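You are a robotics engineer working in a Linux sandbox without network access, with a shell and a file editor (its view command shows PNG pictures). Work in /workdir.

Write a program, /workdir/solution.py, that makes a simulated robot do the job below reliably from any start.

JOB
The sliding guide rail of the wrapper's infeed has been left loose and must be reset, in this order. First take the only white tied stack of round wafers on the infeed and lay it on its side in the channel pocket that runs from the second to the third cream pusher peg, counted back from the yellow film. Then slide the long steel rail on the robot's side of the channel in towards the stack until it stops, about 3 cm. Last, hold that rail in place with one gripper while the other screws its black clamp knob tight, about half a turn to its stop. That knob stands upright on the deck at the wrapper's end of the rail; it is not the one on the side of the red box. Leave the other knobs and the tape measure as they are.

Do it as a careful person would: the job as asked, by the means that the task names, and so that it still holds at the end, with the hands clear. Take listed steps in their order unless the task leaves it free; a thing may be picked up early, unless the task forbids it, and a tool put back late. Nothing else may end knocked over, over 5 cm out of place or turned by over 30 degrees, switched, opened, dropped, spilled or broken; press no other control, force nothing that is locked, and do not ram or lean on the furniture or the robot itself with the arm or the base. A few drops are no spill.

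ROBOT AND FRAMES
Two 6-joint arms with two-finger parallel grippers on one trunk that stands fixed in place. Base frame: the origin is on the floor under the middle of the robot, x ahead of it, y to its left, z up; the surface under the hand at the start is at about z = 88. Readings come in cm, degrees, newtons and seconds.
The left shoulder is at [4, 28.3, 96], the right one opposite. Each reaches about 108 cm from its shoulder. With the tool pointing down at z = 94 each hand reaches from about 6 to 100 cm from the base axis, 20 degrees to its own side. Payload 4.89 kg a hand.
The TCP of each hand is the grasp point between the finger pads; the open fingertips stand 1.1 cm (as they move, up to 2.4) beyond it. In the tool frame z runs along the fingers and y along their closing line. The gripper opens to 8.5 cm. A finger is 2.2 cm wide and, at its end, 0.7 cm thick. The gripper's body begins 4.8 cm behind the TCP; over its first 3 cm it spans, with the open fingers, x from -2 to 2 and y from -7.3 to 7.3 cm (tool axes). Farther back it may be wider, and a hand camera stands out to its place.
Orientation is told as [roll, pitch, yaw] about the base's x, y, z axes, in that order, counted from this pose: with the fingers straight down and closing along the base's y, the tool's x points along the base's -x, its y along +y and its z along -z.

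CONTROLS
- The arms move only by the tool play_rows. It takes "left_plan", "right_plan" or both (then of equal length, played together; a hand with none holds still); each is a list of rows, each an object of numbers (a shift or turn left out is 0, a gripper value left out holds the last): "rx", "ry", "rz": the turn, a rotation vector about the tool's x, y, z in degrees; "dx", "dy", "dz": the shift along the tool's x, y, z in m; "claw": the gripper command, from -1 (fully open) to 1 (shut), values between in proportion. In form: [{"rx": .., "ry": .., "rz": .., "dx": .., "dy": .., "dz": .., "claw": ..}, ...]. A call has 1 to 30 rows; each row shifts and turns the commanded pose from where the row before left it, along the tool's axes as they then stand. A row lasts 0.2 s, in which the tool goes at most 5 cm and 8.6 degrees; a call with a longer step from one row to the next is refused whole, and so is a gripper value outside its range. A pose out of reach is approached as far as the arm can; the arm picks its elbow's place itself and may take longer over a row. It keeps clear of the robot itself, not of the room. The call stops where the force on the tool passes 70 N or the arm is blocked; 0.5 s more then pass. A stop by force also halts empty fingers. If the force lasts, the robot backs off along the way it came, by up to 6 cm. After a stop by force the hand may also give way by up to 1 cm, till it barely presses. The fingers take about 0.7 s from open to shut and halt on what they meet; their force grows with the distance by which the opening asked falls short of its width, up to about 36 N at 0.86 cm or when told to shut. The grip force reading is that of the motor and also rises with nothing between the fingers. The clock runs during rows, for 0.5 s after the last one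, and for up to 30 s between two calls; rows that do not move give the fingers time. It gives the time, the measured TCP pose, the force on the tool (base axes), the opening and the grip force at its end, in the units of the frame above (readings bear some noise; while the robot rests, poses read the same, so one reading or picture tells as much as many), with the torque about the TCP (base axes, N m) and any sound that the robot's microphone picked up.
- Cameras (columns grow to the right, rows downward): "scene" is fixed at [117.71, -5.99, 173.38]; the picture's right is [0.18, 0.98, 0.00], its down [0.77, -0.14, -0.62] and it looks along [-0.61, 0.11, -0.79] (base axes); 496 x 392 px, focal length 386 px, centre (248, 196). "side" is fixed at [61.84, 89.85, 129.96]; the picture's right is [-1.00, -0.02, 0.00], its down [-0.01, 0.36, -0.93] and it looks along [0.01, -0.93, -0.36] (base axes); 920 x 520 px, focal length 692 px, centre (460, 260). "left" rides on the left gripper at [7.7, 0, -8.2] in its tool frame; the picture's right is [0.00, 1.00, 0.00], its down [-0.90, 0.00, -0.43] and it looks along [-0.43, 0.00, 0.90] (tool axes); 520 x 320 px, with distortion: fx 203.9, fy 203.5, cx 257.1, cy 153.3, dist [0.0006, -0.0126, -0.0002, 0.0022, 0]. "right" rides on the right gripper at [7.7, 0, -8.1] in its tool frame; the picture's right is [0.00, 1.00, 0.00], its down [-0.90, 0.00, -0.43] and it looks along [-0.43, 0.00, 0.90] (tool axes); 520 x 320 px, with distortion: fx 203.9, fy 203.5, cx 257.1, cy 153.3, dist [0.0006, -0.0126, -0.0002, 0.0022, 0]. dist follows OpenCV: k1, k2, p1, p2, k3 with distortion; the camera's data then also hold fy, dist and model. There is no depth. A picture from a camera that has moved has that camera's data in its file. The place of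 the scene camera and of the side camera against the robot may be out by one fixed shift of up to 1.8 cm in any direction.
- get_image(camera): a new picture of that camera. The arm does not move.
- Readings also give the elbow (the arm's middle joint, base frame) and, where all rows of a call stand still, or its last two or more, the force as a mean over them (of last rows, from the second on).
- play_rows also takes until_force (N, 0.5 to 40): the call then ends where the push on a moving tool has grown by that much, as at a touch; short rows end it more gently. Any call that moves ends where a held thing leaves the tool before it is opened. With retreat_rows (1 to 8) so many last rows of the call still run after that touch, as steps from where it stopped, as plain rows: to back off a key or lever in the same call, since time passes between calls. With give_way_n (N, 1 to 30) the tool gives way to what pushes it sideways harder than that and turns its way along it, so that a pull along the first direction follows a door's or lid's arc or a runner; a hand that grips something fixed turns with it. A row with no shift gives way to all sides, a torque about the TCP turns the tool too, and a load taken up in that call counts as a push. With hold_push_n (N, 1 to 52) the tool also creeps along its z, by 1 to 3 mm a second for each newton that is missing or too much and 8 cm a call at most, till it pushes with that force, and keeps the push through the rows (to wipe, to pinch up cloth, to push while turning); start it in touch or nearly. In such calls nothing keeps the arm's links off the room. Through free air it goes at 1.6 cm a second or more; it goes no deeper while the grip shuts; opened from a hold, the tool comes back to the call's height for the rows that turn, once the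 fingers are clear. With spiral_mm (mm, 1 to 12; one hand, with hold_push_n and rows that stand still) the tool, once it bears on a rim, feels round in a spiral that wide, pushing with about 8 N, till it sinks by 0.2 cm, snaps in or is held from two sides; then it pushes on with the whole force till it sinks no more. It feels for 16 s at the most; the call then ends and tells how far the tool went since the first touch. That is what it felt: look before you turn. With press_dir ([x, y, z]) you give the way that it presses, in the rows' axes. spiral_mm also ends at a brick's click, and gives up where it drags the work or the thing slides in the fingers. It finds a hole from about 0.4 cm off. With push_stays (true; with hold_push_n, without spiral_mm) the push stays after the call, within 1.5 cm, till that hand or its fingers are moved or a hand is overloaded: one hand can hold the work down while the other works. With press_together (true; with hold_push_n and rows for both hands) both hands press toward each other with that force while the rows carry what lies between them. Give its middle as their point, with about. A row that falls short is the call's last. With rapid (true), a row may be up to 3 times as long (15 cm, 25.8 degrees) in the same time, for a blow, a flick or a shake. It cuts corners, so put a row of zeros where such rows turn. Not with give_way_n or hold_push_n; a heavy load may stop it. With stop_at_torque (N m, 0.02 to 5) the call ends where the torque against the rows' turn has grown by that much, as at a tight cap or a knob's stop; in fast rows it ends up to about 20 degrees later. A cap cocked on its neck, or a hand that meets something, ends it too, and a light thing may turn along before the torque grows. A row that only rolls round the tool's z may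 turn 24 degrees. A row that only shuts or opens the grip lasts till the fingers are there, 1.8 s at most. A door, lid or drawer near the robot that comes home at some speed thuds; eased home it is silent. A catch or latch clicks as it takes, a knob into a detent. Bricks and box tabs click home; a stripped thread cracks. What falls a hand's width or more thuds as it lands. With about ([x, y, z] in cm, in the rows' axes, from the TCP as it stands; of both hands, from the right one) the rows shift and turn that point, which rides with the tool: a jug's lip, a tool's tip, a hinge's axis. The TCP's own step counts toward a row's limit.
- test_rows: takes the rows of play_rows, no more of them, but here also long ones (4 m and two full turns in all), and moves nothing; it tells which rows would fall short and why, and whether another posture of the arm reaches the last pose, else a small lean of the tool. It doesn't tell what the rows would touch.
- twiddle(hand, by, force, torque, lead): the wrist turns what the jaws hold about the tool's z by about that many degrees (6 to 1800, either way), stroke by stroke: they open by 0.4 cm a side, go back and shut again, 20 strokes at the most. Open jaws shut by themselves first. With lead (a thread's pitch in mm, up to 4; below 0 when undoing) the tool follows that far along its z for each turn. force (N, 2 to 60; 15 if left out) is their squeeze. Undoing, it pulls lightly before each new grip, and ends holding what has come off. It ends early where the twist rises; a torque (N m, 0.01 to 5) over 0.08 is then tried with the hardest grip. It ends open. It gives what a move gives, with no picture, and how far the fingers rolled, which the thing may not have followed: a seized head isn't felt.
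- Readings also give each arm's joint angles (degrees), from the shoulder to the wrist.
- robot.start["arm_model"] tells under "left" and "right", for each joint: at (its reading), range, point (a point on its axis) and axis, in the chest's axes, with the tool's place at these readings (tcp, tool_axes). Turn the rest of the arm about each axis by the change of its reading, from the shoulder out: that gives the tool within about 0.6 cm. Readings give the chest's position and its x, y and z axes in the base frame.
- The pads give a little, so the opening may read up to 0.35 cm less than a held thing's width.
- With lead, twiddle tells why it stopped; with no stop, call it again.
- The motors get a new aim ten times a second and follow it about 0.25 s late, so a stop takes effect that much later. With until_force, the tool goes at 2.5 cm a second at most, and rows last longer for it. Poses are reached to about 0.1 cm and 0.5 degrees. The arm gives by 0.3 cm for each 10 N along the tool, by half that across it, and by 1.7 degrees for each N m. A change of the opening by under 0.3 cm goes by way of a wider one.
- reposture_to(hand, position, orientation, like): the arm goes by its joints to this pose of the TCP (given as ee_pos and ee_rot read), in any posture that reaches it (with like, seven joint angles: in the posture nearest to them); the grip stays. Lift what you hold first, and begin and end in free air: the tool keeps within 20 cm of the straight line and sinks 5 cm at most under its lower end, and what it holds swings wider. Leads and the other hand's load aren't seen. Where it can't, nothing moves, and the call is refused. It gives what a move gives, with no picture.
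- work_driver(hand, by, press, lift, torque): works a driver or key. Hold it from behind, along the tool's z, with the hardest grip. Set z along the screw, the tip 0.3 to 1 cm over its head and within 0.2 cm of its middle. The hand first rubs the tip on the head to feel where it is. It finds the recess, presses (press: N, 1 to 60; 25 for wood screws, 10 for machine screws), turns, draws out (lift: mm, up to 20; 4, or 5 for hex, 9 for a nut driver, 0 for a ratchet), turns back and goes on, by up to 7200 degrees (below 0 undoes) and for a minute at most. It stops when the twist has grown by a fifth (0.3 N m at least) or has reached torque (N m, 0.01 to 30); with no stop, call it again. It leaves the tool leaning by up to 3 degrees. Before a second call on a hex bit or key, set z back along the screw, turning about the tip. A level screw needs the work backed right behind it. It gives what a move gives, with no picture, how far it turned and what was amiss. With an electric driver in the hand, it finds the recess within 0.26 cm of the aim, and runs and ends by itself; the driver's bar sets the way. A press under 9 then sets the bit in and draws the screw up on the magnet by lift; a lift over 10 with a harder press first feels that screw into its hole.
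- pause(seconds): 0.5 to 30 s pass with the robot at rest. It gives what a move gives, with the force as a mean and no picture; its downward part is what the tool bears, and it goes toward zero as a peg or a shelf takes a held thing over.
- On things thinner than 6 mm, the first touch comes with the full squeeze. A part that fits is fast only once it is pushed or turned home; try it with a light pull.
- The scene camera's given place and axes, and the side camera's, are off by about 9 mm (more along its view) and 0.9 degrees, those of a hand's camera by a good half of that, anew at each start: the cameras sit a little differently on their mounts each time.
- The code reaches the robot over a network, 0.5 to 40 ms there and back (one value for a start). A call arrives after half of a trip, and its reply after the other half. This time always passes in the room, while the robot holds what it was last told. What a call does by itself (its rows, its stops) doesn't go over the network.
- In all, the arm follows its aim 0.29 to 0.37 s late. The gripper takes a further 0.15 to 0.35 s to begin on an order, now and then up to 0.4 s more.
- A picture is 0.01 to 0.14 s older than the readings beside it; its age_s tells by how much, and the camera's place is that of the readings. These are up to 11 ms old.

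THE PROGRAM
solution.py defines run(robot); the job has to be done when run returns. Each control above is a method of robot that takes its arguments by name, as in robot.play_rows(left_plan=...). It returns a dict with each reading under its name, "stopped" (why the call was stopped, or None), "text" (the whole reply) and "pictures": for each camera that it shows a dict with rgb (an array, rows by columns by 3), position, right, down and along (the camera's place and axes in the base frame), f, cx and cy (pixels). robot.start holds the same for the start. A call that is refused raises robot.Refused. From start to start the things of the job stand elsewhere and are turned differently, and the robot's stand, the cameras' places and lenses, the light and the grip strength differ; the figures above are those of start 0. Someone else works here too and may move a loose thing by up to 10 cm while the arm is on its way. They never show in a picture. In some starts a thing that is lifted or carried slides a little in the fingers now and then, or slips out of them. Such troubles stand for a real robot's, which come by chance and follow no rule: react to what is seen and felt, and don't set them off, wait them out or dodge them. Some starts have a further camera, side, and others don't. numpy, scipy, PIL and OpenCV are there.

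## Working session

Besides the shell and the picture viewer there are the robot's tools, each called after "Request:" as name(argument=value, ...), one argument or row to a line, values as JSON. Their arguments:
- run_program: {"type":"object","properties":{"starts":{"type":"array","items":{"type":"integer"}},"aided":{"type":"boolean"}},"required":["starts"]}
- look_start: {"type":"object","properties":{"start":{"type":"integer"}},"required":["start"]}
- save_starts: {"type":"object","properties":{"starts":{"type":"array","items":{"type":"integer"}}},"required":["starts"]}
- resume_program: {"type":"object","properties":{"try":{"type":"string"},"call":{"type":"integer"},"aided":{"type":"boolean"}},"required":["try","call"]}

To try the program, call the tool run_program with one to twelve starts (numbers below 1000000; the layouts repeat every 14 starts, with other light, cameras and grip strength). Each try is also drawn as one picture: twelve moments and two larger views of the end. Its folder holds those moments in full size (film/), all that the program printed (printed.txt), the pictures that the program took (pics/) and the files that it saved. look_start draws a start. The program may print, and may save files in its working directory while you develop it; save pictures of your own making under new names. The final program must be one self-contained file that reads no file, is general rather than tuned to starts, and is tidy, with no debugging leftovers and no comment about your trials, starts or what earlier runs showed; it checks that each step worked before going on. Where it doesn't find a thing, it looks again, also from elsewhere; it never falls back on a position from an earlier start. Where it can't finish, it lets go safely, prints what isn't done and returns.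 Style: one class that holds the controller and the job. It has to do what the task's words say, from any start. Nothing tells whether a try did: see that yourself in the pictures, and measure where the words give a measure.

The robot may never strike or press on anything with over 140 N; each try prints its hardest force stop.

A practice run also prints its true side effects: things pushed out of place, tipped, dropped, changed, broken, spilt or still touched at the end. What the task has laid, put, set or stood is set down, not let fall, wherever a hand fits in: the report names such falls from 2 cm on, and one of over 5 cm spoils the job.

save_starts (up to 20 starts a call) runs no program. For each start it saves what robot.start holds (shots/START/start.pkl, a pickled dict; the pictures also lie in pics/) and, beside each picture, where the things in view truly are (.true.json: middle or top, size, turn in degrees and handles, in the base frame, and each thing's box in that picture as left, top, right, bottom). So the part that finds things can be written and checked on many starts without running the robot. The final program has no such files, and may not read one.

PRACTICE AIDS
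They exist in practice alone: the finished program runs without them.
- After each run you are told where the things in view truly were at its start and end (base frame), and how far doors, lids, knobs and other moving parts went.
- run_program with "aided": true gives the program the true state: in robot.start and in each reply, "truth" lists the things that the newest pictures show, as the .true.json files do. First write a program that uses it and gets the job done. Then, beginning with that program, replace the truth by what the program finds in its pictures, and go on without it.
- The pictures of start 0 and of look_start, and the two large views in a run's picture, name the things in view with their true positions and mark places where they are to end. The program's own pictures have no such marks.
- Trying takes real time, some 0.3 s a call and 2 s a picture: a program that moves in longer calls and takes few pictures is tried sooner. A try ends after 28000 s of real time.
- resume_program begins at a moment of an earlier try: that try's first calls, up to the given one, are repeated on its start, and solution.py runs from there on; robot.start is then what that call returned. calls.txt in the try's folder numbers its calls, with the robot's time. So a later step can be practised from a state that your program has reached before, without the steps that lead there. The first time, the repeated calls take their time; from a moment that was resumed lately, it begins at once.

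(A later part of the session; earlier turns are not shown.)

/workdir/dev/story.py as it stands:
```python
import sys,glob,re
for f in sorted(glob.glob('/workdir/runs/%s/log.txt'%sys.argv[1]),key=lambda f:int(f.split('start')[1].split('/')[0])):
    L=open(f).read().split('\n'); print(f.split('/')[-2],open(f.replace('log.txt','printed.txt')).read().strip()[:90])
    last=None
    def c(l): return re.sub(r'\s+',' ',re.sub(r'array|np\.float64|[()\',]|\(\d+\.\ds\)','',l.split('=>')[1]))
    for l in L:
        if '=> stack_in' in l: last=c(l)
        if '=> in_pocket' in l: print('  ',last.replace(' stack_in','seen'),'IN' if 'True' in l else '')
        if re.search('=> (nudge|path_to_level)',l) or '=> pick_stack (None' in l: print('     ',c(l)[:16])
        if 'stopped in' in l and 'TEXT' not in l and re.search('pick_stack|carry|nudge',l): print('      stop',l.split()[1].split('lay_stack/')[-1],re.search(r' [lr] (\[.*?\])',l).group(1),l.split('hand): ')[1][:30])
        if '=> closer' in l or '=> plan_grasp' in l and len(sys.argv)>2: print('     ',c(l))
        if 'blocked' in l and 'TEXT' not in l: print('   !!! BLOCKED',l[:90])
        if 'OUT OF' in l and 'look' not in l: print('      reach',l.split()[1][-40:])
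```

Request:
run_program(
  starts=[112,113,114,115,116,117,118,119,120,121,122,123],
  aided=true,
)

```text
start 112: the program ran to its end; ended at 260 s after 180 calls; force stops 0; side effects: none; picture: runs/020_start112/film.png
truly, at the start (base frame, cm): fanned tied wafer stack middle [80.0, 39.6, 91.6], turned -90.0 degrees; head feed pocket top [80.0, -8.7, 88.0], turned -90.0 degrees; sliding guide rail middle [69.7, 41.3, 90.3], slid to 3.0 (shut 0.0, open 3.0); head clamp knob middle [62.8, -35.0, 90.6], turned to 170.0 degrees (shut 0.0, open 180.0); tape measure middle [47.0, 17.6, 91.3], turned -90.0 degrees; chain pusher middle [80.0, 23.6, 88.2], slid to -0.0 (shut -10.4, open 0.4)
truly, at the end (base frame, cm): fanned tied wafer stack middle [80.0, -9.3, 91.6], turned -90.0 degrees; head feed pocket top [80.0, -8.7, 88.0], turned -90.0 degrees; sliding guide rail middle [72.7, 41.3, 90.3], slid to 0.0 (shut 0.0, open 3.0); head clamp knob middle [62.8, -35.0, 90.6], turned to -0.0 degrees (shut 0.0, open 180.0); tape measure middle [47.0, 17.6, 91.3], turned -90.0 degrees; chain pusher middle [80.0, -19.4, 88.2], slid to -0.0 (shut -10.4, open 0.4); chain pusher middle [80.0, 45.1, 88.2], slid to -0.0 (shut -10.4, open 0.4); chain pusher middle [80.0, -40.9, 88.2], slid to -0.0 (shut -10.4, open 0.4); heater switch middle [45.1, -61.0, 94.1], turned to 60.0 degrees (shut 0.0, open 60.0); chain pusher middle [80.0, 23.5, 88.2], slid to -0.0 (shut -10.4, open 0.4); start button middle [36.0, -60.0, 93.7], slid to -0.0 (shut 0.0, open 0.5); former width knob middle [68.7, -60.0, 94.0], turned to 0.0 degrees (shut 0.0, open 270.0); chain carrier middle [80.5, -19.4, 79.4], slid to 0.0 (shut -153.4, open 57.8); chain carrier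 middle [80.5, 45.1, 79.4], slid to 0.0 (shut -89.0, open 122.3); chain carrier middle [80.5, -40.9, 79.4], slid to 0.0 (shut -175.0, open 36.3); former cheek middle [75.5, -59.3, 92.4], slid to 0.0 (shut 0.0, open 1.2)
truly, parts that move: sliding guide rail slides from 0 (shut) to 30 (open) mm: 30 at the start, -0 to 30 on the way, 0 at the end; head clamp knob turns from 0 (shut) to 180 (open) degrees: 170 at the start, -0 to 170 on the way, -0 at the end; chain pusher slides from -104 (shut) to 4 (open) mm: -0 at the start, -0 to -0 on the way, -0 at the end; chain carrier slides from -1438 (shut) to 675 (open) mm: 0 at the start, 0 to 0 on the way, 0 at the end; chain carrier slides from -1104 (shut) to 1008 (open) mm: 0 at the start, 0 to 0 on the way, 0 at the end; chain carrier slides from -1320 (shut) to 793 (open) mm: 0 at the start, 0 to 0 on the way, 0 at the end; chain carrier slides from -1534 (shut) to 578 (open) mm: 0 at the start, 0 to 0 on the way, 0 at the end; chain carrier slides from -1223 (shut) to 890 (open) mm: 0 at the start, 0 to 0 on the way, 0 at the end
Done.

start 113: the program ran to its end; ended at 249 s after 180 calls; force stops 0; side effects: none; picture: runs/020_start113/film.png
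truly, at the start (base frame, cm): fanned tied wafer stack middle [83.4, 36.8, 91.8], turned -134.0 degrees; head feed pocket top [85.0, -8.7, 88.0], turned -90.0 degrees; sliding guide rail middle [74.7, 41.2, 90.3], slid to 3.0 (shut 0.0, open 3.0); head clamp knob middle [67.8, -35.0, 90.6], turned to 170.0 degrees (shut 0.0, open 180.0); tape measure middle [69.6, 35.0, 91.4], turned -90.0 degrees; chain pusher middle [85.0, 23.5, 88.2], slid to -0.0 (shut -10.4, open 0.4)
truly, at the end (base frame, cm): fanned tied wafer stack middle [85.0, -9.0, 91.6], turned -90.0 degrees; head feed pocket top [85.0, -8.7, 88.0], turned -90.0 degrees; sliding guide rail middle [77.7, 41.2, 90.3], slid to -0.0 (shut 0.0, open 3.0); head clamp knob middle [67.8, -35.0, 90.6], turned to -0.0 degrees (shut 0.0, open 180.0); tape measure middle [70.0, 34.9, 91.3], turned -92.0 degrees; chain pusher middle [85.0, 45.0, 88.2], slid to -0.0 (shut -10.4, open 0.4); chain pusher middle [85.0, -19.5, 88.2], slid to -0.0 (shut -10.4, open 0.4); heater switch middle [50.0, -61.0, 94.1], turned to 60.0 degrees (shut 0.0, open 60.0); chain pusher middle [85.0, 23.5, 88.2], slid to -0.0 (shut -10.4, open 0.4); chain pusher middle [85.0, -41.0, 88.2], slid to -0.0 (shut -10.4, open 0.4); start button middle [41.0, -60.0, 93.7], slid to -0.0 (shut 0.0, open 0.5); former width knob middle [73.6, -60.0, 94.0], turned to 0.0 degrees (shut 0.0, open 270.0); chain carrier middle [85.5, 33.1, 79.4], slid to 0.0 (shut -100.8, open 110.4); chain carrier middle [85.5, 45.0, 79.4], slid to 0.0 (shut -89.0, open 122.3); chain carrier middle [85.4, -19.5, 79.4], slid to 0.0 (shut -153.4, open 57.8); chain carrier middle [85.4, -41.0, 79.4], slid to 0.0 (shut -175.0, open 36.3)
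truly, parts that move: sliding guide rail slides from 0 (shut) to 30 (open) mm: 30 at the start, -0 to 30 on the way, -0 at the end; head clamp knob turns from 0 (shut) to 180 (open) degrees: 170 at the start, -0 to 170 on the way, -0 at the end; chain pusher slides from -104 (shut) to 4 (open) mm: -0 at the start, -0 to -0 on the way, -0 at the end; chain carrier slides from -1438 (shut) to 675 (open) mm: 0 at the start, 0 to 0 on the way, 0 at the end; chain carrier slides from -1008 (shut) to 1104 (open) mm: 0 at the start, 0 to 0 on the way, 0 at the end; chain carrier slides from -1320 (shut) to 793 (open) mm: 0 at the start, 0 to 0 on the way, 0 at the end; chain carrier slides from -1534 (shut) to 578 (open) mm: 0 at the start, 0 to 0 on the way, 0 at the end; chain carrier slides from -1223 (shut) to 890 (open) mm: 0 at the start, 0 to 0 on the way, 0 at the end
Done.

start 114: the program ran to its end; ended at 215 s after 145 calls; force stops 0; side effects: none; picture: runs/020_start114/film.png
truly, at the start (base frame, cm): fanned tied wafer stack middle [84.6, 35.9, 91.7], turned -4.0 degrees; head feed pocket top [85.0, -13.7, 88.0], turned -90.0 degrees; sliding guide rail middle [74.7, 36.2, 90.3], slid to 3.0 (shut 0.0, open 3.0); head clamp knob middle [67.8, -40.0, 90.6], turned to 170.0 degrees (shut 0.0, open 180.0); tape measure middle [52.0, 26.5, 91.3], turned -90.0 degrees
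truly, at the end (base frame, cm): fanned tied wafer stack middle [85.0, -13.9, 91.6], turned -90.0 degrees; head feed pocket top [85.0, -13.7, 88.0], turned -90.0 degrees; sliding guide rail middle [77.7, 36.2, 90.3], slid to -0.0 (shut 0.0, open 3.0); head clamp knob middle [67.8, -40.0, 90.6], turned to -0.0 degrees (shut 0.0, open 180.0); tape measure middle [52.0, 26.5, 91.3], turned -90.0 degrees; chain pusher middle [85.0, -24.5, 88.2], slid to -0.0 (shut -10.4, open 0.4); chain pusher middle [85.0, 40.0, 88.2], slid to -0.0 (shut -10.4, open 0.4); chain pusher middle [85.0, -46.0, 88.2], slid to -0.0 (shut -10.4, open 0.4); chain pusher middle [85.0, 18.5, 88.2], slid to -0.0 (shut -10.4, open 0.4); heater switch middle [50.0, -66.0, 94.1], turned to 60.0 degrees (shut 0.0, open 60.0); start button middle [41.0, -65.0, 93.7], slid to -0.0 (shut 0.0, open 0.5); former width knob middle [73.6, -65.0, 94.0], turned to 0.0 degrees (shut 0.0, open 270.0); chain carrier middle [85.4, -36.4, 79.4], slid to 0.0 (shut -165.3, open 46.0); chain carrier middle [85.5, 28.1, 79.4], slid to 0.0 (shut -100.8, open 110.4); chain carrier middle [85.5, 40.0, 79.4], slid to 0.0 (shut -89.0, open 122.3); chain carrier middle [85.4, -46.0, 79.4], slid to 0.0 (shut -175.0, open 36.3)
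truly, parts that move: sliding guide rail slides from 0 (shut) to 30 (open) mm: 30 at the start, 0 to 30 on the way, -0 at the end; head clamp knob turns from 0 (shut) to 180 (open) degrees: 170 at the start, -0 to 170 on the way, -0 at the end; chain pusher slides from -104 (shut) to 4 (open) mm: -0 at the start, -0 to -0 on the way, -0 at the end; chain carrier slides from -1008 (shut) to 1104 (open) mm: 0 at the start, 0 to 0 on the way, 0 at the end; chain carrier slides from -1320 (shut) to 793 (open) mm: 0 at the start, 0 to 0 on the way, 0 at the end; chain carrier slides from -1438 (shut) to 675 (open) mm: 0 at the start, 0 to 0 on the way, 0 at the end; chain carrier slides from -890 (shut) to 1223 (open) mm: 0 at the start, 0 to 0 on the way, 0 at the end; chain carrier slides from -1104 (shut) to 1008 (open) mm: 0 at the start, 0 to 0 on the way, 0 at the end
Done.

start 115: the program ran to its end; ended at 204 s after 144 calls; force stops 0; side effects: none; picture: runs/020_start115/film.png
truly, at the start (base frame, cm): fanned tied wafer stack middle [83.6, 37.8, 91.7], turned 93.0 degrees; head feed pocket top [85.0, -8.7, 88.0], turned -90.0 degrees; sliding guide rail middle [74.7, 41.2, 90.3], slid to 3.0 (shut 0.0, open 3.0); head clamp knob middle [67.8, -35.0, 90.6], turned to 170.0 degrees (shut 0.0, open 180.0); tape measure middle [45.4, 35.0, 91.3], turned -90.0 degrees; chain pusher middle [85.0, -19.5, 88.2], slid to -0.0 (shut -10.4, open 0.4)
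truly, at the end (base frame, cm): fanned tied wafer stack middle [85.0, -8.6, 91.6], turned 90.0 degrees; head feed pocket top [85.0, -8.7, 88.0], turned -90.0 degrees; sliding guide rail middle [77.7, 41.2, 90.3], slid to -0.0 (shut 0.0, open 3.0); head clamp knob middle [67.8, -35.0, 90.6], turned to -0.0 degrees (shut 0.0, open 180.0); tape measure middle [45.4, 35.0, 91.3], turned -90.0 degrees; chain pusher middle [85.0, 45.0, 88.2], slid to -0.0 (shut -10.4, open 0.4); chain pusher middle [85.0, -19.5, 88.2], slid to -0.0 (shut -10.4, open 0.4); chain pusher middle [85.0, -41.0, 88.2], slid to -0.0 (shut -10.4, open 0.4); chain pusher middle [85.0, 23.5, 88.2], slid to -0.0 (shut -10.4, open 0.4); heater switch middle [50.0, -61.0, 94.1], turned to 60.0 degrees (shut 0.0, open 60.0); start button middle [41.0, -60.0, 93.7], slid to -0.0 (shut 0.0, open 0.5); former width knob middle [73.6, -60.0, 94.0], turned to 0.0 degrees (shut 0.0, open 270.0); chain carrier middle [85.4, -31.4, 79.4], slid to 0.0 (shut -165.3, open 46.0); chain carrier middle [85.5, 45.0, 79.4], slid to 0.0 (shut -89.0, open 122.3); chain carrier middle [85.4, -19.5, 79.4], slid to 0.0 (shut -153.4, open 57.8); former cheek middle [80.4, -59.3, 92.4], slid to 0.0 (shut 0.0, open 1.2)
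truly, parts that move: sliding guide rail slides from 0 (shut) to 30 (open) mm: 30 at the start, -0 to 30 on the way, -0 at the end; head clamp knob turns from 0 (shut) to 180 (open) degrees: 170 at the start, -0 to 170 on the way, -0 at the end; chain pusher slides from -104 (shut) to 4 (open) mm: -0 at the start, -0 to -0 on the way, -0 at the end; chain carrier slides from -1438 (shut) to 675 (open) mm: 0 at the start, 0 to 0 on the way, 0 at the end; chain pusher slides from -4 (shut) to 104 (open) mm: -0 at the start, -0 to -0 on the way, -0 at the end; chain carrier slides from -1320 (shut) to 793 (open) mm: 0 at the start, 0 to 0 on the way, 0 at the end; chain carrier slides from -1534 (shut) to 578 (open) mm: 0 at the start, 0 to 0 on the way, 0 at the end; chain carrier slides from -1653 (shut) to 460 (open) mm: 0 at the start, 0 to 0 on the way, 0 at the end
Done.

start 116: the program ran to its end; ended at 202 s after 144 calls; force stops 0; side effects: none; picture: runs/020_start116/film.png
truly, at the start (base frame, cm): fanned tied wafer stack middle [78.1, 24.0, 91.7], turned 9.0 degrees; head feed pocket top [80.0, -13.7, 88.0], turned -90.0 degrees; sliding guide rail middle [69.7, 36.2, 90.3], slid to 3.0 (shut 0.0, open 3.0); head clamp knob middle [62.8, -40.0, 90.6], turned to 170.0 degrees (shut 0.0, open 180.0); tape measure middle [47.0, 20.7, 91.3], turned -90.0 degrees; chain pusher middle [80.0, 18.5, 88.2], slid to -0.0 (shut -10.4, open 0.4); chain pusher middle [80.0, -24.5, 88.2], slid to -0.0 (shut -10.4, open 0.4); chain pusher middle [80.0, -3.0, 88.2], slid to -0.0 (shut -10.4, open 0.4)
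truly, at the end (base frame, cm): fanned tied wafer stack middle [80.0, -13.7, 91.6], turned 90.0 degrees; head feed pocket top [80.0, -13.7, 88.0], turned -90.0 degrees; sliding guide rail middle [72.7, 36.2, 90.3], slid to -0.0 (shut 0.0, open 3.0); head clamp knob middle [62.8, -40.0, 90.6], turned to -0.0 degrees (shut 0.0, open 180.0); tape measure middle [47.0, 20.7, 91.3], turned -90.0 degrees; chain pusher middle [80.0, 40.0, 88.2], slid to -0.0 (shut -10.4, open 0.4); chain pusher middle [80.0, -24.5, 88.2], slid to -0.0 (shut -10.4, open 0.4); chain pusher middle [80.0, 18.5, 88.2], slid to -0.0 (shut -10.4, open 0.4); heater switch middle [45.0, -66.0, 94.1], turned to 60.0 degrees (shut 0.0, open 60.0); chain pusher middle [80.0, -46.0, 88.2], slid to -0.0 (shut -10.4, open 0.4); start button middle [36.0, -65.0, 93.7], slid to -0.0 (shut 0.0, open 0.5); former width knob middle [68.6, -65.0, 94.0], turned to 0.0 degrees (shut 0.0, open 270.0); chain carrier middle [80.5, 28.1, 79.4], slid to 0.0 (shut -100.8, open 110.4); wafer crumb middle [82.1, 50.0, 88.1], turned -65.0 degrees; chain carrier middle [80.5, 18.5, 79.4], slid to 0.0 (shut -110.4, open 100.8); chain carrier middle [80.4, -46.0, 79.4], slid to 0.0 (shut -175.0, open 36.3)
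truly, parts that move: sliding guide rail slides from 0 (shut) to 30 (open) mm: 30 at the start, -0 to 30 on the way, -0 at the end; head clamp knob turns from 0 (shut) to 180 (open) degrees: 170 at the start, -0 to 170 on the way, -0 at the end; chain pusher slides from -104 (shut) to 4 (open) mm: -0 at the start, -0 to -0 on the way, -0 at the end; chain carrier slides from -1008 (shut) to 1104 (open) mm: 0 at the start, 0 to 0 on the way, 0 at the end; chain carrier slides from -1320 (shut) to 793 (open) mm: 0 at the start, 0 to 0 on the way, 0 at the end; chain carrier slides from -1438 (shut) to 675 (open) mm: 0 at the start, 0 to 0 on the way, 0 at the end; chain carrier slides from -1223 (shut) to 890 (open) mm: 0 at the start, 0 to 0 on the way, 0 at the end; chain carrier slides from -1534 (shut) to 578 (open) mm: 0 at the start, 0 to 0 on the way, 0 at the end
Done.

start 117: the program ran to its end; ended at 293 s after 214 calls; force stops 0; side effects: none; picture: runs/020_start117/film.png
truly, at the start (base frame, cm): fanned tied wafer stack middle [79.5, 19.4, 91.7], turned 0.0 degrees; head feed pocket top [80.0, -18.7, 88.0], turned -90.0 degrees; sliding guide rail middle [69.7, 31.2, 90.3], slid to 3.0 (shut 0.0, open 3.0); head clamp knob middle [62.8, -45.0, 90.6], turned to 170.0 degrees (shut 0.0, open 180.0); chain pusher middle [80.0, -29.5, 88.2], slid to -0.0 (shut -10.4, open 0.4); chain pusher middle [80.0, -51.0, 88.2], slid to -0.0 (shut -10.4, open 0.4); unwind roller middle [80.0, -70.0, 122.5], turned to -0.1 degrees (shut 0.0, open 360.0); former width knob middle [68.6, -70.0, 94.0], turned to 0.0 degrees (shut 0.0, open 270.0); chain carrier middle [80.4, -29.5, 79.4], slid to 0.0 (shut -153.4, open 57.8); chain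 carrier middle [80.4, -41.4, 79.4], slid to 0.0 (shut -165.3, open 46.0); chain pusher middle [80.0, -8.0, 88.2], slid to -0.0 (shut -10.4, open 0.4)
truly, at the end (base frame, cm): fanned tied wafer stack middle [80.0, -19.2, 91.6], turned -90.0 degrees; head feed pocket top [80.0, -18.7, 88.0], turned -90.0 degrees; sliding guide rail middle [72.7, 31.2, 90.3], slid to 0.0 (shut 0.0, open 3.0); head clamp knob middle [62.8, -45.0, 90.6], turned to -0.0 degrees (shut 0.0, open 180.0); tape measure middle [47.0, 14.3, 91.3], turned -90.0 degrees; chain pusher middle [80.0, -29.5, 88.2], slid to -0.0 (shut -10.4, open 0.4); chain pusher middle [80.0, 35.0, 88.2], slid to -0.0 (shut -10.4, open 0.4); chain pusher middle [80.0, -51.0, 88.2], slid to -0.0 (shut -10.4, open 0.4); chain pusher middle [80.0, 13.5, 88.2], slid to -0.0 (shut -10.4, open 0.4); heater switch middle [45.0, -71.0, 94.1], turned to 60.0 degrees (shut 0.0, open 60.0); former width knob middle [68.6, -70.0, 94.0], turned to 0.0 degrees (shut 0.0, open 270.0); chain carrier middle [80.5, 23.1, 79.4], slid to 0.0 (shut -100.8, open 110.4); former cheek middle [75.4, -69.3, 92.4], slid to 0.0 (shut 0.0, open 1.2); chain carrier middle [80.5, 13.5, 79.4], slid to 0.0 (shut -110.4, open 100.8); chain carrier middle [80.4, -19.9, 79.4], slid to 0.0 (shut -143.8, open 67.5); chain pusher middle [80.0, 56.5, 88.2], slid to -0.0 (shut -10.4, open 0.4)
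truly, parts that move: sliding guide rail slides from 0 (shut) to 30 (open) mm: 30 at the start, -0 to 30 on the way, 0 at the end; head clamp knob turns from 0 (shut) to 180 (open) degrees: 170 at the start, -0 to 170 on the way, -0 at the end; chain pusher slides from -104 (shut) to 4 (open) mm: -0 at the start, -0 to -0 on the way, -0 at the end; unwind roller turns from 0 (shut) to 360 (open) degrees: -0.1 at the start, -0.1 to -0.1 on the way, -0.1 at the end; former width knob turns from 0 (shut) to 270 (open) degrees: 0 at the start, 0 to 0 on the way, 0 at the end; chain carrier slides from -1534 (shut) to 578 (open) mm: 0 at the start, 0 to 0 on the way, 0 at the end; chain carrier slides from -1653 (shut) to 460 (open) mm: 0 at the start, 0 to 0 on the way, 0 at the end; chain carrier slides from -1320 (shut) to 793 (open) mm: 0 at the start, 0 to 0 on the way, 0 at the end
Not done: sliding the rail in.

start 118: the program ran to its end; ended at 251 s after 178 calls; force stops 0; side effects: none; picture: runs/020_start118/film.png
truly, at the start (base frame, cm): fanned tied wafer stack middle [80.0, 34.6, 91.6], turned -90.0 degrees; head feed pocket top [80.0, -13.7, 88.0], turned -90.0 degrees; sliding guide rail middle [69.7, 36.3, 90.3], slid to 3.0 (shut 0.0, open 3.0); head clamp knob middle [62.8, -40.0, 90.6], turned to 170.0 degrees (shut 0.0, open 180.0); tape measure middle [35.5, 30.2, 91.3], turned -94.0 degrees; chain pusher middle [80.0, -24.5, 88.2], slid to -0.0 (shut -10.4, open 0.4)
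truly, at the end (base frame, cm): fanned tied wafer stack middle [80.0, -14.2, 91.6], turned -90.0 degrees; head feed pocket top [80.0, -13.7, 88.0], turned -90.0 degrees; sliding guide rail middle [72.7, 36.3, 90.3], slid to 0.0 (shut 0.0, open 3.0); head clamp knob middle [62.8, -40.0, 90.6], turned to -0.0 degrees (shut 0.0, open 180.0); tape measure middle [35.5, 30.2, 91.3], turned -94.0 degrees; chain pusher middle [80.0, 40.0, 88.2], slid to -0.0 (shut -10.4, open 0.4); chain pusher middle [80.0, -24.5, 88.2], slid to -0.0 (shut -10.4, open 0.4); heater switch middle [45.1, -66.0, 94.1], turned to 60.0 degrees (shut 0.0, open 60.0); chain pusher middle [80.0, -46.0, 88.2], slid to -0.0 (shut -10.4, open 0.4); chain pusher middle [80.0, 18.5, 88.2], slid to -0.0 (shut -10.4, open 0.4); start button middle [36.0, -65.0, 93.7], slid to -0.0 (shut 0.0, open 0.5); former width knob middle [68.7, -65.0, 94.0], turned to 0.0 degrees (shut 0.0, open 270.0); chain carrier middle [80.5, 40.0, 79.4], slid to 0.0 (shut -89.0, open 122.3); former cheek middle [75.4, -64.3, 92.4], slid to 0.0 (shut 0.0, open 1.2); chain carrier middle [80.5, 18.5, 79.4], slid to 0.0 (shut -110.4, open 100.8); chain carrier middle [80.5, 49.7, 79.4], slid to 0.0 (shut -79.3, open 132.0)
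truly, parts that move: sliding guide rail slides from 0 (shut) to 30 (open) mm: 30 at the start, -0 to 30 on the way, 0 at the end; head clamp knob turns from 0 (shut) to 180 (open) degrees: 170 at the start, -0 to 170 on the way, -0 at the end; chain pusher slides from -104 (shut) to 4 (open) mm: -0 at the start, -0 to -0 on the way, -0 at the end; chain carrier slides from -890 (shut) to 1223 (open) mm: 0 at the start, 0 to 0 on the way, 0 at the end; chain carrier slides from -1223 (shut) to 890 (open) mm: 0 at the start, 0 to 0 on the way, 0 at the end; former cheek slides from 0 (shut) to 12 (open) mm: 0 at the start, 0 to 0 on the way, 0 at the end; former width knob turns from 0 (shut) to 270 (open) degrees: 0 at the start, 0 to 0 on the way, 0 at the end; unwind roller turns from 0 (shut) to 360 (open) degrees: -0.1 at the start, -0.1 to -0.1 on the way, -0.1 at the end
Done.

start 119: the program ran to its end; ended at 216 s after 152 calls; force stops 0; side effects: none; picture: runs/020_start119/film.png
truly, at the start (base frame, cm): fanned tied wafer stack middle [75.0, 34.6, 91.6], turned -90.0 degrees; head feed pocket top [75.0, -13.7, 88.0], turned -90.0 degrees; sliding guide rail middle [64.7, 36.2, 90.3], slid to 3.0 (shut 0.0, open 3.0); head clamp knob middle [57.8, -40.0, 90.6], turned to 170.0 degrees (shut 0.0, open 180.0); tape measure middle [42.0, 24.3, 91.3], turned -90.0 degrees
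truly, at the end (base frame, cm): fanned tied wafer stack middle [75.1, -13.6, 91.6], turned -89.0 degrees; sliding guide rail middle [67.7, 36.2, 90.3], slid to 0.0 (shut 0.0, open 3.0); head clamp knob middle [57.8, -40.0, 90.6], turned to -0.0 degrees (shut 0.0, open 180.0); tape measure middle [42.0, 24.3, 91.3], turned -90.0 degrees; chain pusher middle [75.0, -24.5, 88.2], slid to -0.0 (shut -10.4, open 0.4); chain pusher middle [75.0, 40.0, 88.2], slid to -0.0 (shut -10.4, open 0.4); chain pusher middle [75.0, -46.0, 88.2], slid to -0.0 (shut -10.4, open 0.4); heater switch middle [40.0, -66.0, 94.1], turned to 60.0 degrees (shut 0.0, open 60.0); chain pusher middle [75.0, 18.5, 88.2], slid to -0.0 (shut -10.4, open 0.4); start button middle [31.0, -65.0, 93.7], slid to -0.0 (shut 0.0, open 0.5); former width knob middle [63.6, -65.0, 94.0], turned to 0.0 degrees (shut 0.0, open 270.0); chain carrier middle [75.5, 28.1, 79.4], slid to 0.0 (shut -100.8, open 110.4); chain carrier middle [75.5, 40.0, 79.4], slid to 0.0 (shut -89.0, open 122.3); chain carrier middle [75.4, -46.0, 79.4], slid to 0.0 (shut -175.0, open 36.3); former cheek middle [70.4, -64.3, 92.4], slid to 0.0 (shut 0.0, open 1.2); chain carrier middle [75.5, 18.5, 79.4], slid to 0.0 (shut -110.4, open 100.8)
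truly, parts that move: sliding guide rail slides from 0 (shut) to 30 (open) mm: 30 at the start, -0 to 30 on the way, 0 at the end; head clamp knob turns from 0 (shut) to 180 (open) degrees: 170 at the start, 0 to 170 on the way, -0 at the end; chain pusher slides from -104 (shut) to 4 (open) mm: -0 at the start, -0 to -0 on the way, -0 at the end; chain carrier slides from -1320 (shut) to 793 (open) mm: 0 at the start, 0 to 0 on the way, 0 at the end; chain carrier slides from -1438 (shut) to 675 (open) mm: 0 at the start, 0 to 0 on the way, 0 at the end; chain carrier slides from -1104 (shut) to 1008 (open) mm: 0 at the start, 0 to 0 on the way, 0 at the end; chain carrier slides from -1223 (shut) to 890 (open) mm: 0 at the start, 0 to 0 on the way, 0 at the end; chain carrier slides from -1534 (shut) to 578 (open) mm: 0 at the start, 0 to 0 on the way, 0 at the end
Done.

start 120: the program ran to its end; ended at 345 s after 251 calls; force stops 0; side effects: none; picture: runs/020_start120/film.png
truly, at the start (base frame, cm): fanned tied wafer stack middle [79.1, 33.6, 91.7], turned -71.0 degrees; head feed pocket top [80.0, -8.7, 88.0], turned -90.0 degrees; sliding guide rail middle [69.7, 41.2, 90.3], slid to 3.0 (shut 0.0, open 3.0); head clamp knob middle [62.8, -35.0, 90.6], turned to 170.0 degrees (shut 0.0, open 180.0); tape measure middle [41.5, 35.0, 91.3], turned -90.0 degrees; chain pusher middle [80.0, -19.5, 88.2], slid to -0.0 (shut -10.4, open 0.4)
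truly, at the end (base frame, cm): fanned tied wafer stack middle [80.0, -8.7, 91.6], turned 90.0 degrees; head feed pocket top [80.0, -8.7, 88.0], turned -90.0 degrees; sliding guide rail middle [72.7, 41.2, 90.3], slid to 0.0 (shut 0.0, open 3.0); head clamp knob middle [62.8, -35.0, 90.6], turned to -0.0 degrees (shut 0.0, open 180.0); tape measure middle [41.5, 35.0, 91.3], turned -90.0 degrees; chain pusher middle [80.0, 45.0, 88.2], slid to -0.0 (shut -10.4, open 0.4); chain pusher middle [80.0, -19.5, 88.2], slid to -0.0 (shut -10.4, open 0.4); heater switch middle [45.0, -61.0, 94.1], turned to 60.0 degrees (shut 0.0, open 60.0); chain pusher middle [80.0, -41.0, 88.2], slid to -0.0 (shut -10.4, open 0.4); chain pusher middle [80.0, 23.5, 88.2], slid to -0.0 (shut -10.4, open 0.4); start button middle [36.0, -60.0, 93.7], slid to -0.0 (shut 0.0, open 0.5); former width knob middle [68.6, -60.0, 94.0], turned to 0.0 degrees (shut 0.0, open 270.0); chain carrier middle [80.5, 33.1, 79.4], slid to 0.0 (shut -100.8, open 110.4); chain carrier middle [80.5, 45.0, 79.4], slid to 0.0 (shut -89.0, open 122.3); chain carrier middle [80.4, -41.0, 79.4], slid to 0.0 (shut -175.0, open 36.3); former cheek middle [75.4, -59.3, 92.4], slid to 0.0 (shut 0.0, open 1.2)
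truly, parts that move: sliding guide rail slides from 0 (shut) to 30 (open) mm: 30 at the start, -0 to 30 on the way, 0 at the end; head clamp knob turns from 0 (shut) to 180 (open) degrees: 170 at the start, -0 to 170 on the way, -0 at the end; chain pusher slides from -104 (shut) to 4 (open) mm: -0 at the start, -0 to -0 on the way, -0 at the end; chain carrier slides from -1008 (shut) to 1104 (open) mm: 0 at the start, 0 to 0 on the way, 0 at the end; chain carrier slides from -1438 (shut) to 675 (open) mm: 0 at the start, 0 to 0 on the way, 0 at the end; chain carrier slides from -1320 (shut) to 793 (open) mm: 0 at the start, 0 to 0 on the way, -0 at the end; chain carrier slides from -1534 (shut) to 578 (open) mm: 0 at the start, 0 to 0 on the way, 0 at the end; chain carrier slides from -1223 (shut) to 890 (open) mm: 0 at the start, 0 to 0 on the way, 0 at the end
Done.

start 121: the program ran to its end; ended at 207 s after 144 calls; force stops 0; side effects: none; picture: runs/020_start121/film.png
truly, at the start (base frame, cm): fanned tied wafer stack middle [78.7, 24.4, 91.7], turned -175.0 degrees; head feed pocket top [80.0, -13.7, 88.0], turned -90.0 degrees; sliding guide rail middle [69.7, 36.2, 90.3], slid to 3.0 (shut 0.0, open 3.0); head clamp knob middle [62.8, -40.0, 90.6], turned to 170.0 degrees (shut 0.0, open 180.0); tape measure middle [47.0, 24.8, 91.3], turned -90.0 degrees; chain pusher middle [80.0, -24.5, 88.2], slid to -0.0 (shut -10.4, open 0.4)
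truly, at the end (base frame, cm): fanned tied wafer stack middle [80.0, -13.6, 91.6], turned -89.0 degrees; head feed pocket top [80.0, -13.7, 88.0], turned -90.0 degrees; sliding guide rail middle [72.7, 36.2, 90.3], slid to 0.0 (shut 0.0, open 3.0); head clamp knob middle [62.8, -40.0, 90.6], turned to -0.0 degrees (shut 0.0, open 180.0); tape measure middle [47.0, 24.8, 91.3], turned -90.0 degrees; chain pusher middle [80.0, -24.5, 88.2], slid to -0.0 (shut -10.4, open 0.4); chain pusher middle [80.0, 40.0, 88.2], slid to -0.0 (shut -10.4, open 0.4); chain pusher middle [80.0, -46.0, 88.2], slid to -0.0 (shut -10.4, open 0.4); heater switch middle [45.0, -66.0, 94.1], turned to 60.0 degrees (shut 0.0, open 60.0); chain pusher middle [80.0, 18.5, 88.2], slid to -0.0 (shut -10.4, open 0.4); start button middle [36.0, -65.0, 93.7], slid to -0.0 (shut 0.0, open 0.5); former width knob middle [68.6, -65.0, 94.0], turned to 0.0 degrees (shut 0.0, open 270.0); wafer crumb middle [82.1, 50.0, 88.1], turned -65.0 degrees; former cheek middle [75.4, -64.3, 92.4], slid to 0.0 (shut 0.0, open 1.2); chain carrier middle [80.5, 49.6, 79.4], slid to 0.0 (shut -79.3, open 132.0)
truly, parts that move: sliding guide rail slides from 0 (shut) to 30 (open) mm: 30 at the start, 0 to 30 on the way, 0 at the end; head clamp knob turns from 0 (shut) to 180 (open) degrees: 170 at the start, -0 to 170 on the way, -0 at the end; chain pusher slides from -104 (shut) to 4 (open) mm: -0 at the start, -0 to -0 on the way, -0 at the end; former cheek slides from 0 (shut) to 12 (open) mm: 0 at the start, 0 to 0 on the way, 0 at the end; former width knob turns from 0 (shut) to 270 (open) degrees: 0 at the start, 0 to 0 on the way, 0 at the end; unwind roller turns from 0 (shut) to 360 (open) degrees: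 -0.1 at the start, -0.1 to -0.1 on the way, -0.1 at the end; heater switch turns from 0 (shut) to 60 (open) degrees: 60 at the start, 60 to 60 on the way, 60 at the end; start button slides from 0 (shut) to 5 (open) mm: -0 at the start, -0 to -0 on the way, -0 at the end
Done.

start 122: the program ran to its end; ended at 204 s after 144 calls; force stops 0; side effects: none; picture: runs/020_start122/film.png
truly, at the start (base frame, cm): fanned tied wafer stack middle [78.5, 12.0, 91.7], turned 57.0 degrees; head feed pocket top [80.0, -13.7, 88.0], turned -90.0 degrees; sliding guide rail middle [69.7, 36.3, 90.3], slid to 3.0 (shut 0.0, open 3.0); head clamp knob middle [62.8, -40.0, 90.6], turned to 170.0 degrees (shut 0.0, open 180.0); tape measure middle [32.3, 29.7, 91.3], turned -90.0 degrees; chain pusher middle [80.0, -24.5, 88.2], slid to -0.0 (shut -10.4, open 0.4); chain pusher middle [80.0, -46.0, 88.2], slid to -0.0 (shut -10.4, open 0.4)
truly, at the end (base frame, cm): fanned tied wafer stack middle [80.0, -13.6, 91.6], turned 90.0 degrees; head feed pocket top [80.0, -13.7, 88.0], turned -90.0 degrees; sliding guide rail middle [72.7, 36.3, 90.3], slid to -0.0 (shut 0.0, open 3.0); head clamp knob middle [62.8, -40.0, 90.6], turned to -0.0 degrees (shut 0.0, open 180.0); tape measure middle [32.3, 29.7, 91.3], turned -90.0 degrees; chain pusher middle [80.0, -24.5, 88.2], slid to -0.0 (shut -10.4, open 0.4); chain pusher middle [80.0, 40.0, 88.2], slid to -0.0 (shut -10.4, open 0.4); heater switch middle [45.0, -66.0, 94.1], turned to 60.0 degrees (shut 0.0, open 60.0); chain pusher middle [80.0, -46.0, 88.2], slid to -0.0 (shut -10.4, open 0.4); chain pusher middle [80.0, 18.5, 88.2], slid to -0.0 (shut -10.4, open 0.4); former width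 knob middle [68.7, -65.0, 94.0], turned to 0.0 degrees (shut 0.0, open 270.0); start button middle [36.0, -65.0, 93.7], slid to -0.0 (shut 0.0, open 0.5); chain carrier middle [80.5, 28.2, 79.4], slid to 0.0 (shut -100.8, open 110.4); chain pusher middle [80.0, 28.2, 78.2], slid to -0.0 (shut -0.4, open 10.4); chain carrier middle [80.5, 40.0, 79.4], slid to 0.0 (shut -89.0, open 122.3); former cheek middle [75.4, -64.3, 92.4], slid to 0.0 (shut 0.0, open 1.2)
truly, parts that move: sliding guide rail slides from 0 (shut) to 30 (open) mm: 30 at the start, -0 to 30 on the way, -0 at the end; head clamp knob turns from 0 (shut) to 180 (open) degrees: 170 at the start, -0 to 170 on the way, -0 at the end; chain pusher slides from -104 (shut) to 4 (open) mm: -0 at the start, -0 to -0 on the way, -0 at the end; chain carrier slides from -1008 (shut) to 1104 (open) mm: 0 at the start, 0 to 0 on the way, 0 at the end; chain carrier slides from -1320 (shut) to 793 (open) mm: 0 at the start, 0 to 0 on the way, 0 at the end; chain carrier slides from -1438 (shut) to 675 (open) mm: 0 at the start, 0 to 0 on the way, 0 at the end; chain pusher slides from -4 (shut) to 104 (open) mm: -0 at the start, -0 to -0 on the way, -0 at the end; chain carrier slides from -1104 (shut) to 1008 (open) mm: 0 at the start, 0 to 0 on the way, 0 at the end
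Done.

start 123: the program ran to its end; ended at 309 s after 214 calls; force stops 0; side effects: none; picture: runs/020_start123/film.png
truly, at the start (base frame, cm): fanned tied wafer stack middle [73.4, 33.7, 91.7], turned -99.0 degrees; head feed pocket top [75.0, -13.7, 88.0], turned -90.0 degrees; sliding guide rail middle [64.7, 36.2, 90.3], slid to 3.0 (shut 0.0, open 3.0); head clamp knob middle [57.8, -40.0, 90.6], turned to 170.0 degrees (shut 0.0, open 180.0); tape measure middle [42.0, 47.9, 91.3], turned -90.0 degrees; chain pusher middle [75.0, 18.5, 88.2], slid to -0.0 (shut -10.4, open 0.4); chain pusher middle [75.0, 40.0, 88.2], slid to -0.0 (shut -10.4, open 0.4)
truly, at the end (base frame, cm): fanned tied wafer stack middle [75.0, -13.7, 91.6], turned -90.0 degrees; head feed pocket top [75.0, -13.7, 88.0], turned -90.0 degrees; sliding guide rail middle [67.7, 36.2, 90.3], slid to -0.0 (shut 0.0, open 3.0); head clamp knob middle [57.8, -40.0, 90.6], turned to -0.0 degrees (shut 0.0, open 180.0); tape measure middle [42.0, 47.9, 91.3], turned -90.0 degrees; chain pusher middle [75.0, 40.0, 88.2], slid to -0.0 (shut -10.4, open 0.4); chain pusher middle [75.0, -24.5, 88.2], slid to -0.0 (shut -10.4, open 0.4); chain pusher middle [75.0, -46.0, 88.2], slid to -0.0 (shut -10.4, open 0.4); chain pusher middle [75.0, 18.5, 88.2], slid to -0.0 (shut -10.4, open 0.4); heater switch middle [40.0, -66.0, 94.1], turned to 60.0 degrees (shut 0.0, open 60.0); start button middle [31.0, -65.0, 93.7], slid to -0.0 (shut 0.0, open 0.5); former width knob middle [63.6, -65.0, 94.0], turned to 0.0 degrees (shut 0.0, open 270.0); chain carrier middle [75.4, -36.4, 79.4], slid to 0.0 (shut -165.3, open 46.0); chain carrier middle [75.4, -24.5, 79.4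], slid to 0.0 (shut -153.4, open 57.8); chain carrier middle [75.5, 18.5, 79.4], slid to 0.0 (shut -110.4, open 100.8); former cheek middle [70.4, -64.3, 92.4], slid to 0.0 (shut 0.0, open 1.2)
truly, parts that move: sliding guide rail slides from 0 (shut) to 30 (open) mm: 30 at the start, -0 to 30 on the way, -0 at the end; head clamp knob turns from 0 (shut) to 180 (open) degrees: 170 at the start, -0 to 170 on the way, -0 at the end; chain pusher slides from -104 (shut) to 4 (open) mm: -0 at the start, -0 to -0 on the way, -0 at the end; chain carrier slides from -1008 (shut) to 1104 (open) mm: 0 at the start, 0 to 0 on the way, 0 at the end; chain carrier slides from -1320 (shut) to 793 (open) mm: 0 at the start, 0 to 0 on the way, 0 at the end; chain carrier slides from -1438 (shut) to 675 (open) mm: 0 at the start, 0 to 0 on the way, 0 at the end; chain carrier slides from -1104 (shut) to 1008 (open) mm: 0 at the start, 0 to 0 on the way, 0 at the end; chain carrier slides from -1223 (shut) to 890 (open) mm: 0 at the start, 0 to 0 on the way, 0 at the end
Done.
```

```bash
cd /workdir
for f in runs/020*/log.txt; do echo -n "$(basename $(dirname $f)) "; grep "find_rail_edge" $f | awk '{printf "%s ", substr($3,1,6)}'; echo; done; python dev/story.py '020*' | grep -v closer | cut -c1-120 | grep -v " IN$"; python dev/hands.py '020*' | cut -c1-110
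```

```text
020_start112 -7.049 -4.049 
020_start113 -6.999 -4.049 
020_start114 -7.049 -4.199 
020_start115 -7.099 -4.049 
020_start116 -7.049 -4.049 
020_start117 -6.999 -4.349 
020_start118 -6.999 -3.899 
020_start119 -6.949 -3.949 
020_start120 -6.999 -3.849 
020_start121 -7.049 -4.249 
020_start122 -6.999 -3.949 
020_start123 -7.099 -4.199 
020_start112 Done.
   seen [ -0.1 39.52 3.7 -89.5 0. ] 1.02 TRUE [ 0.02 39.6 3.6 ] -90.0 2 3.2s 
      stop carry_stack/move [77.0, 19.2, 97.28] the held thing left the tool; 
   seen [ 0.38 37.52 3.7 -91.25 0. ] 0.91 TRUE [ 0.02 37.3 3.6 ] -90.0 127 2.9s 
020_start113 Done.
   seen [-1.52 36.8 3.7 45.5 0. ] 1.08 TRUE [-1.61 36.8 3.8 ] -134.0 0 2.9s 
      stop carry_stack/move [82.12, 22.23, 96.7] the held thing left the tool; 
   seen [ 0.05 28.4 3.7 -90. 0. ] 1.11 TRUE [-0.02 28.3 3.6 ] -90.0 23 2.6s 
020_start114 Done.
   seen [-0.27 35.78 3.7 -3.75 0. ] 0.84 TRUE [-0.2 35.9 3.7] -4.0 0 2.9s 
      reach lay_stack/shift/move
020_start115 Done.
   seen [ -1.47 37.77 3.7 -89. 0. ] 1.03 TRUE [-1.51 37.8 3.7 ] 93.0 0 2.9s 
020_start116 Done.
   seen [-1.92 24.02 3.7 9.5 0. ] 0.92 TRUE [-1.9 24. 3.7] 9.0 0 3.0s 
020_start117 Not done: sliding the rail in.
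   seen [-0.45 19.33 3.7 0.25 0. ] 1.04 TRUE [-0.44 19.4 3.7 ] 0.0 0 2.9s 
      stop carry_stack/move [79.47, 19.58, 97.46] the held thing left the tool; 
   seen [-0.25 17.9 3.7 1.75 0. ] 1.04 TRUE [-0.34 17.9 3.7 ] 1.0 15 3.1s 
      stop carry_stack/move [76.96, 19.4, 97.4] the held thing left the tool; 
   seen [ -0.97 21.15 3.7 -50.75 0. ] 0.86 TRUE [-1.14 21.1 3.7 ] -50.0 15 2.9s 
020_start118 Done.
   seen [ 0.1 34.58 3.7 -91.25 0. ] 0.97 TRUE [ 0.23 34.6 3.6 ] -90.0 2 3.1s 
      stop carry_stack/move [79.54, 34.75, 97.72] the held thing left the tool; 
   seen [ 0.18 34.25 3.7 -89.75 0. ] 0.94 TRUE [ 0.23 34.4 3.6 ] -90.0 30 2.7s 
020_start119 Done.
   seen [ -0.02 34.45 3.7 -89.75 0. ] 0.99 TRUE [ 0.13 34.6 3.6 ] -90.0 2 2.9s 
020_start120 Done.
   seen [ -0.9 33.67 3.7 -70. 0. ] 0.95 TRUE [-0.77 33.6 3.7 ] -71.0 0 3.1s 
   seen [ -0.05 -7.79 3.58 0. -90. ] 0.8 TRUE [-0.24 -8.3 3.9 ] -73.0 81 2.9s 
       path_to_level 0
   seen [ -0.42 -6.36 3.02 0. -90. ] 0.81 TRUE [-1.44 -6.4 3.9 ] 169.0 81 2.9s 
       path_to_level 0
   seen [-0.17 -7.05 3.7 81.75 0. ] 1.06 TRUE [-0.34 -7. 3.7 ] 81.0 19 2.6s 
020_start121 Done.
   seen [-1.4 24.45 3.7 3.25 0. ] 1.02 TRUE [-1.23 24.4 3.7 ] -175.0 0 2.8s 
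020_start122 Done.
   seen [-1.82 11.73 3.7 57.25 0. ] 0.93 TRUE [-1.59 12.01 3.7 ] 57.0 0 3.1s 
020_start123 Done.
   seen [-1.57 33.63 3.7 80.25 0. ] 0.92 TRUE [-1.5 33.7 3.7] -99.0 0 2.5s 
   seen [-1.75 33.33 3.7 76.5 0. ] 0.93 TRUE [-1.6 33.4 3.7] -103.0 0 3.2s 
      stop carry_stack/move [72.05, -2.88, 96.63] the held thing left the tool; 
   seen [ -0.05 3.85 3.7 -90.75 0. ] 1.11 TRUE [0.05 4.1 3.6 ] -91.0 8 3.1s 
020_start112 [(25.8, '_stack/set_down/release/draw_back/settle'), (25.8, 'ay_stack/set_down/release/draw_back/
020_start113 [(24.7, 'lay_stack/find_stack/hand_over/move'), (24.8, '_stack/set_down/release/draw_back/settle'
020_start114 [(24.2, 'lay_stack/find_stack/hand_over/move'), (24.4, '_stack/set_down/release/draw_back/settle'
020_start115 [(24.4, '_stack/set_down/release/draw_back/settle'), (24.4, 'ay_stack/set_down/release/draw_back/
020_start116 [(24.8, '_stack/set_down/release/draw_back/settle'), (24.8, 'ay_stack/set_down/release/draw_back/
020_start117 [(25.0, '_stack/set_down/release/draw_back/settle'), (25.0, 'ay_stack/set_down/release/draw_back/
     load l lay_stack/carry_stack/move/settle F4 T0.0
020_start118 [(24.3, 'lay_stack/find_stack/hand_over/move'), (24.4, '_stack/set_down/release/draw_back/settle'
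020_start119 [(23.9, '_stack/set_down/release/draw_back/settle'), (23.9, 'ay_stack/set_down/release/draw_back/
020_start120 [(24.7, 'lay_stack/shift/move'), (24.8, '_stack/set_down/release/draw_back/settle'), (24.8, 'ay_s
     load l lay_stack/carry_stack/move F14 T0.9
020_start121 [(25.0, 'lay_stack/find_stack/hand_over/move'), (25.1, '_stack/set_down/release/draw_back/settle'
020_start122 [(25.5, '_stack/set_down/release/draw_back/settle'), (25.5, 'ay_stack/set_down/release/draw_back/
020_start123 [(23.9, '_stack/set_down/release/draw_back/settle'), (23.9, 'ay_stack/set_down/release/draw_back/
     load l lay_stack/set_down/shift/move F12 T0.1
     load l y_stack/set_down/shift/move/settle F10 T0.1
```

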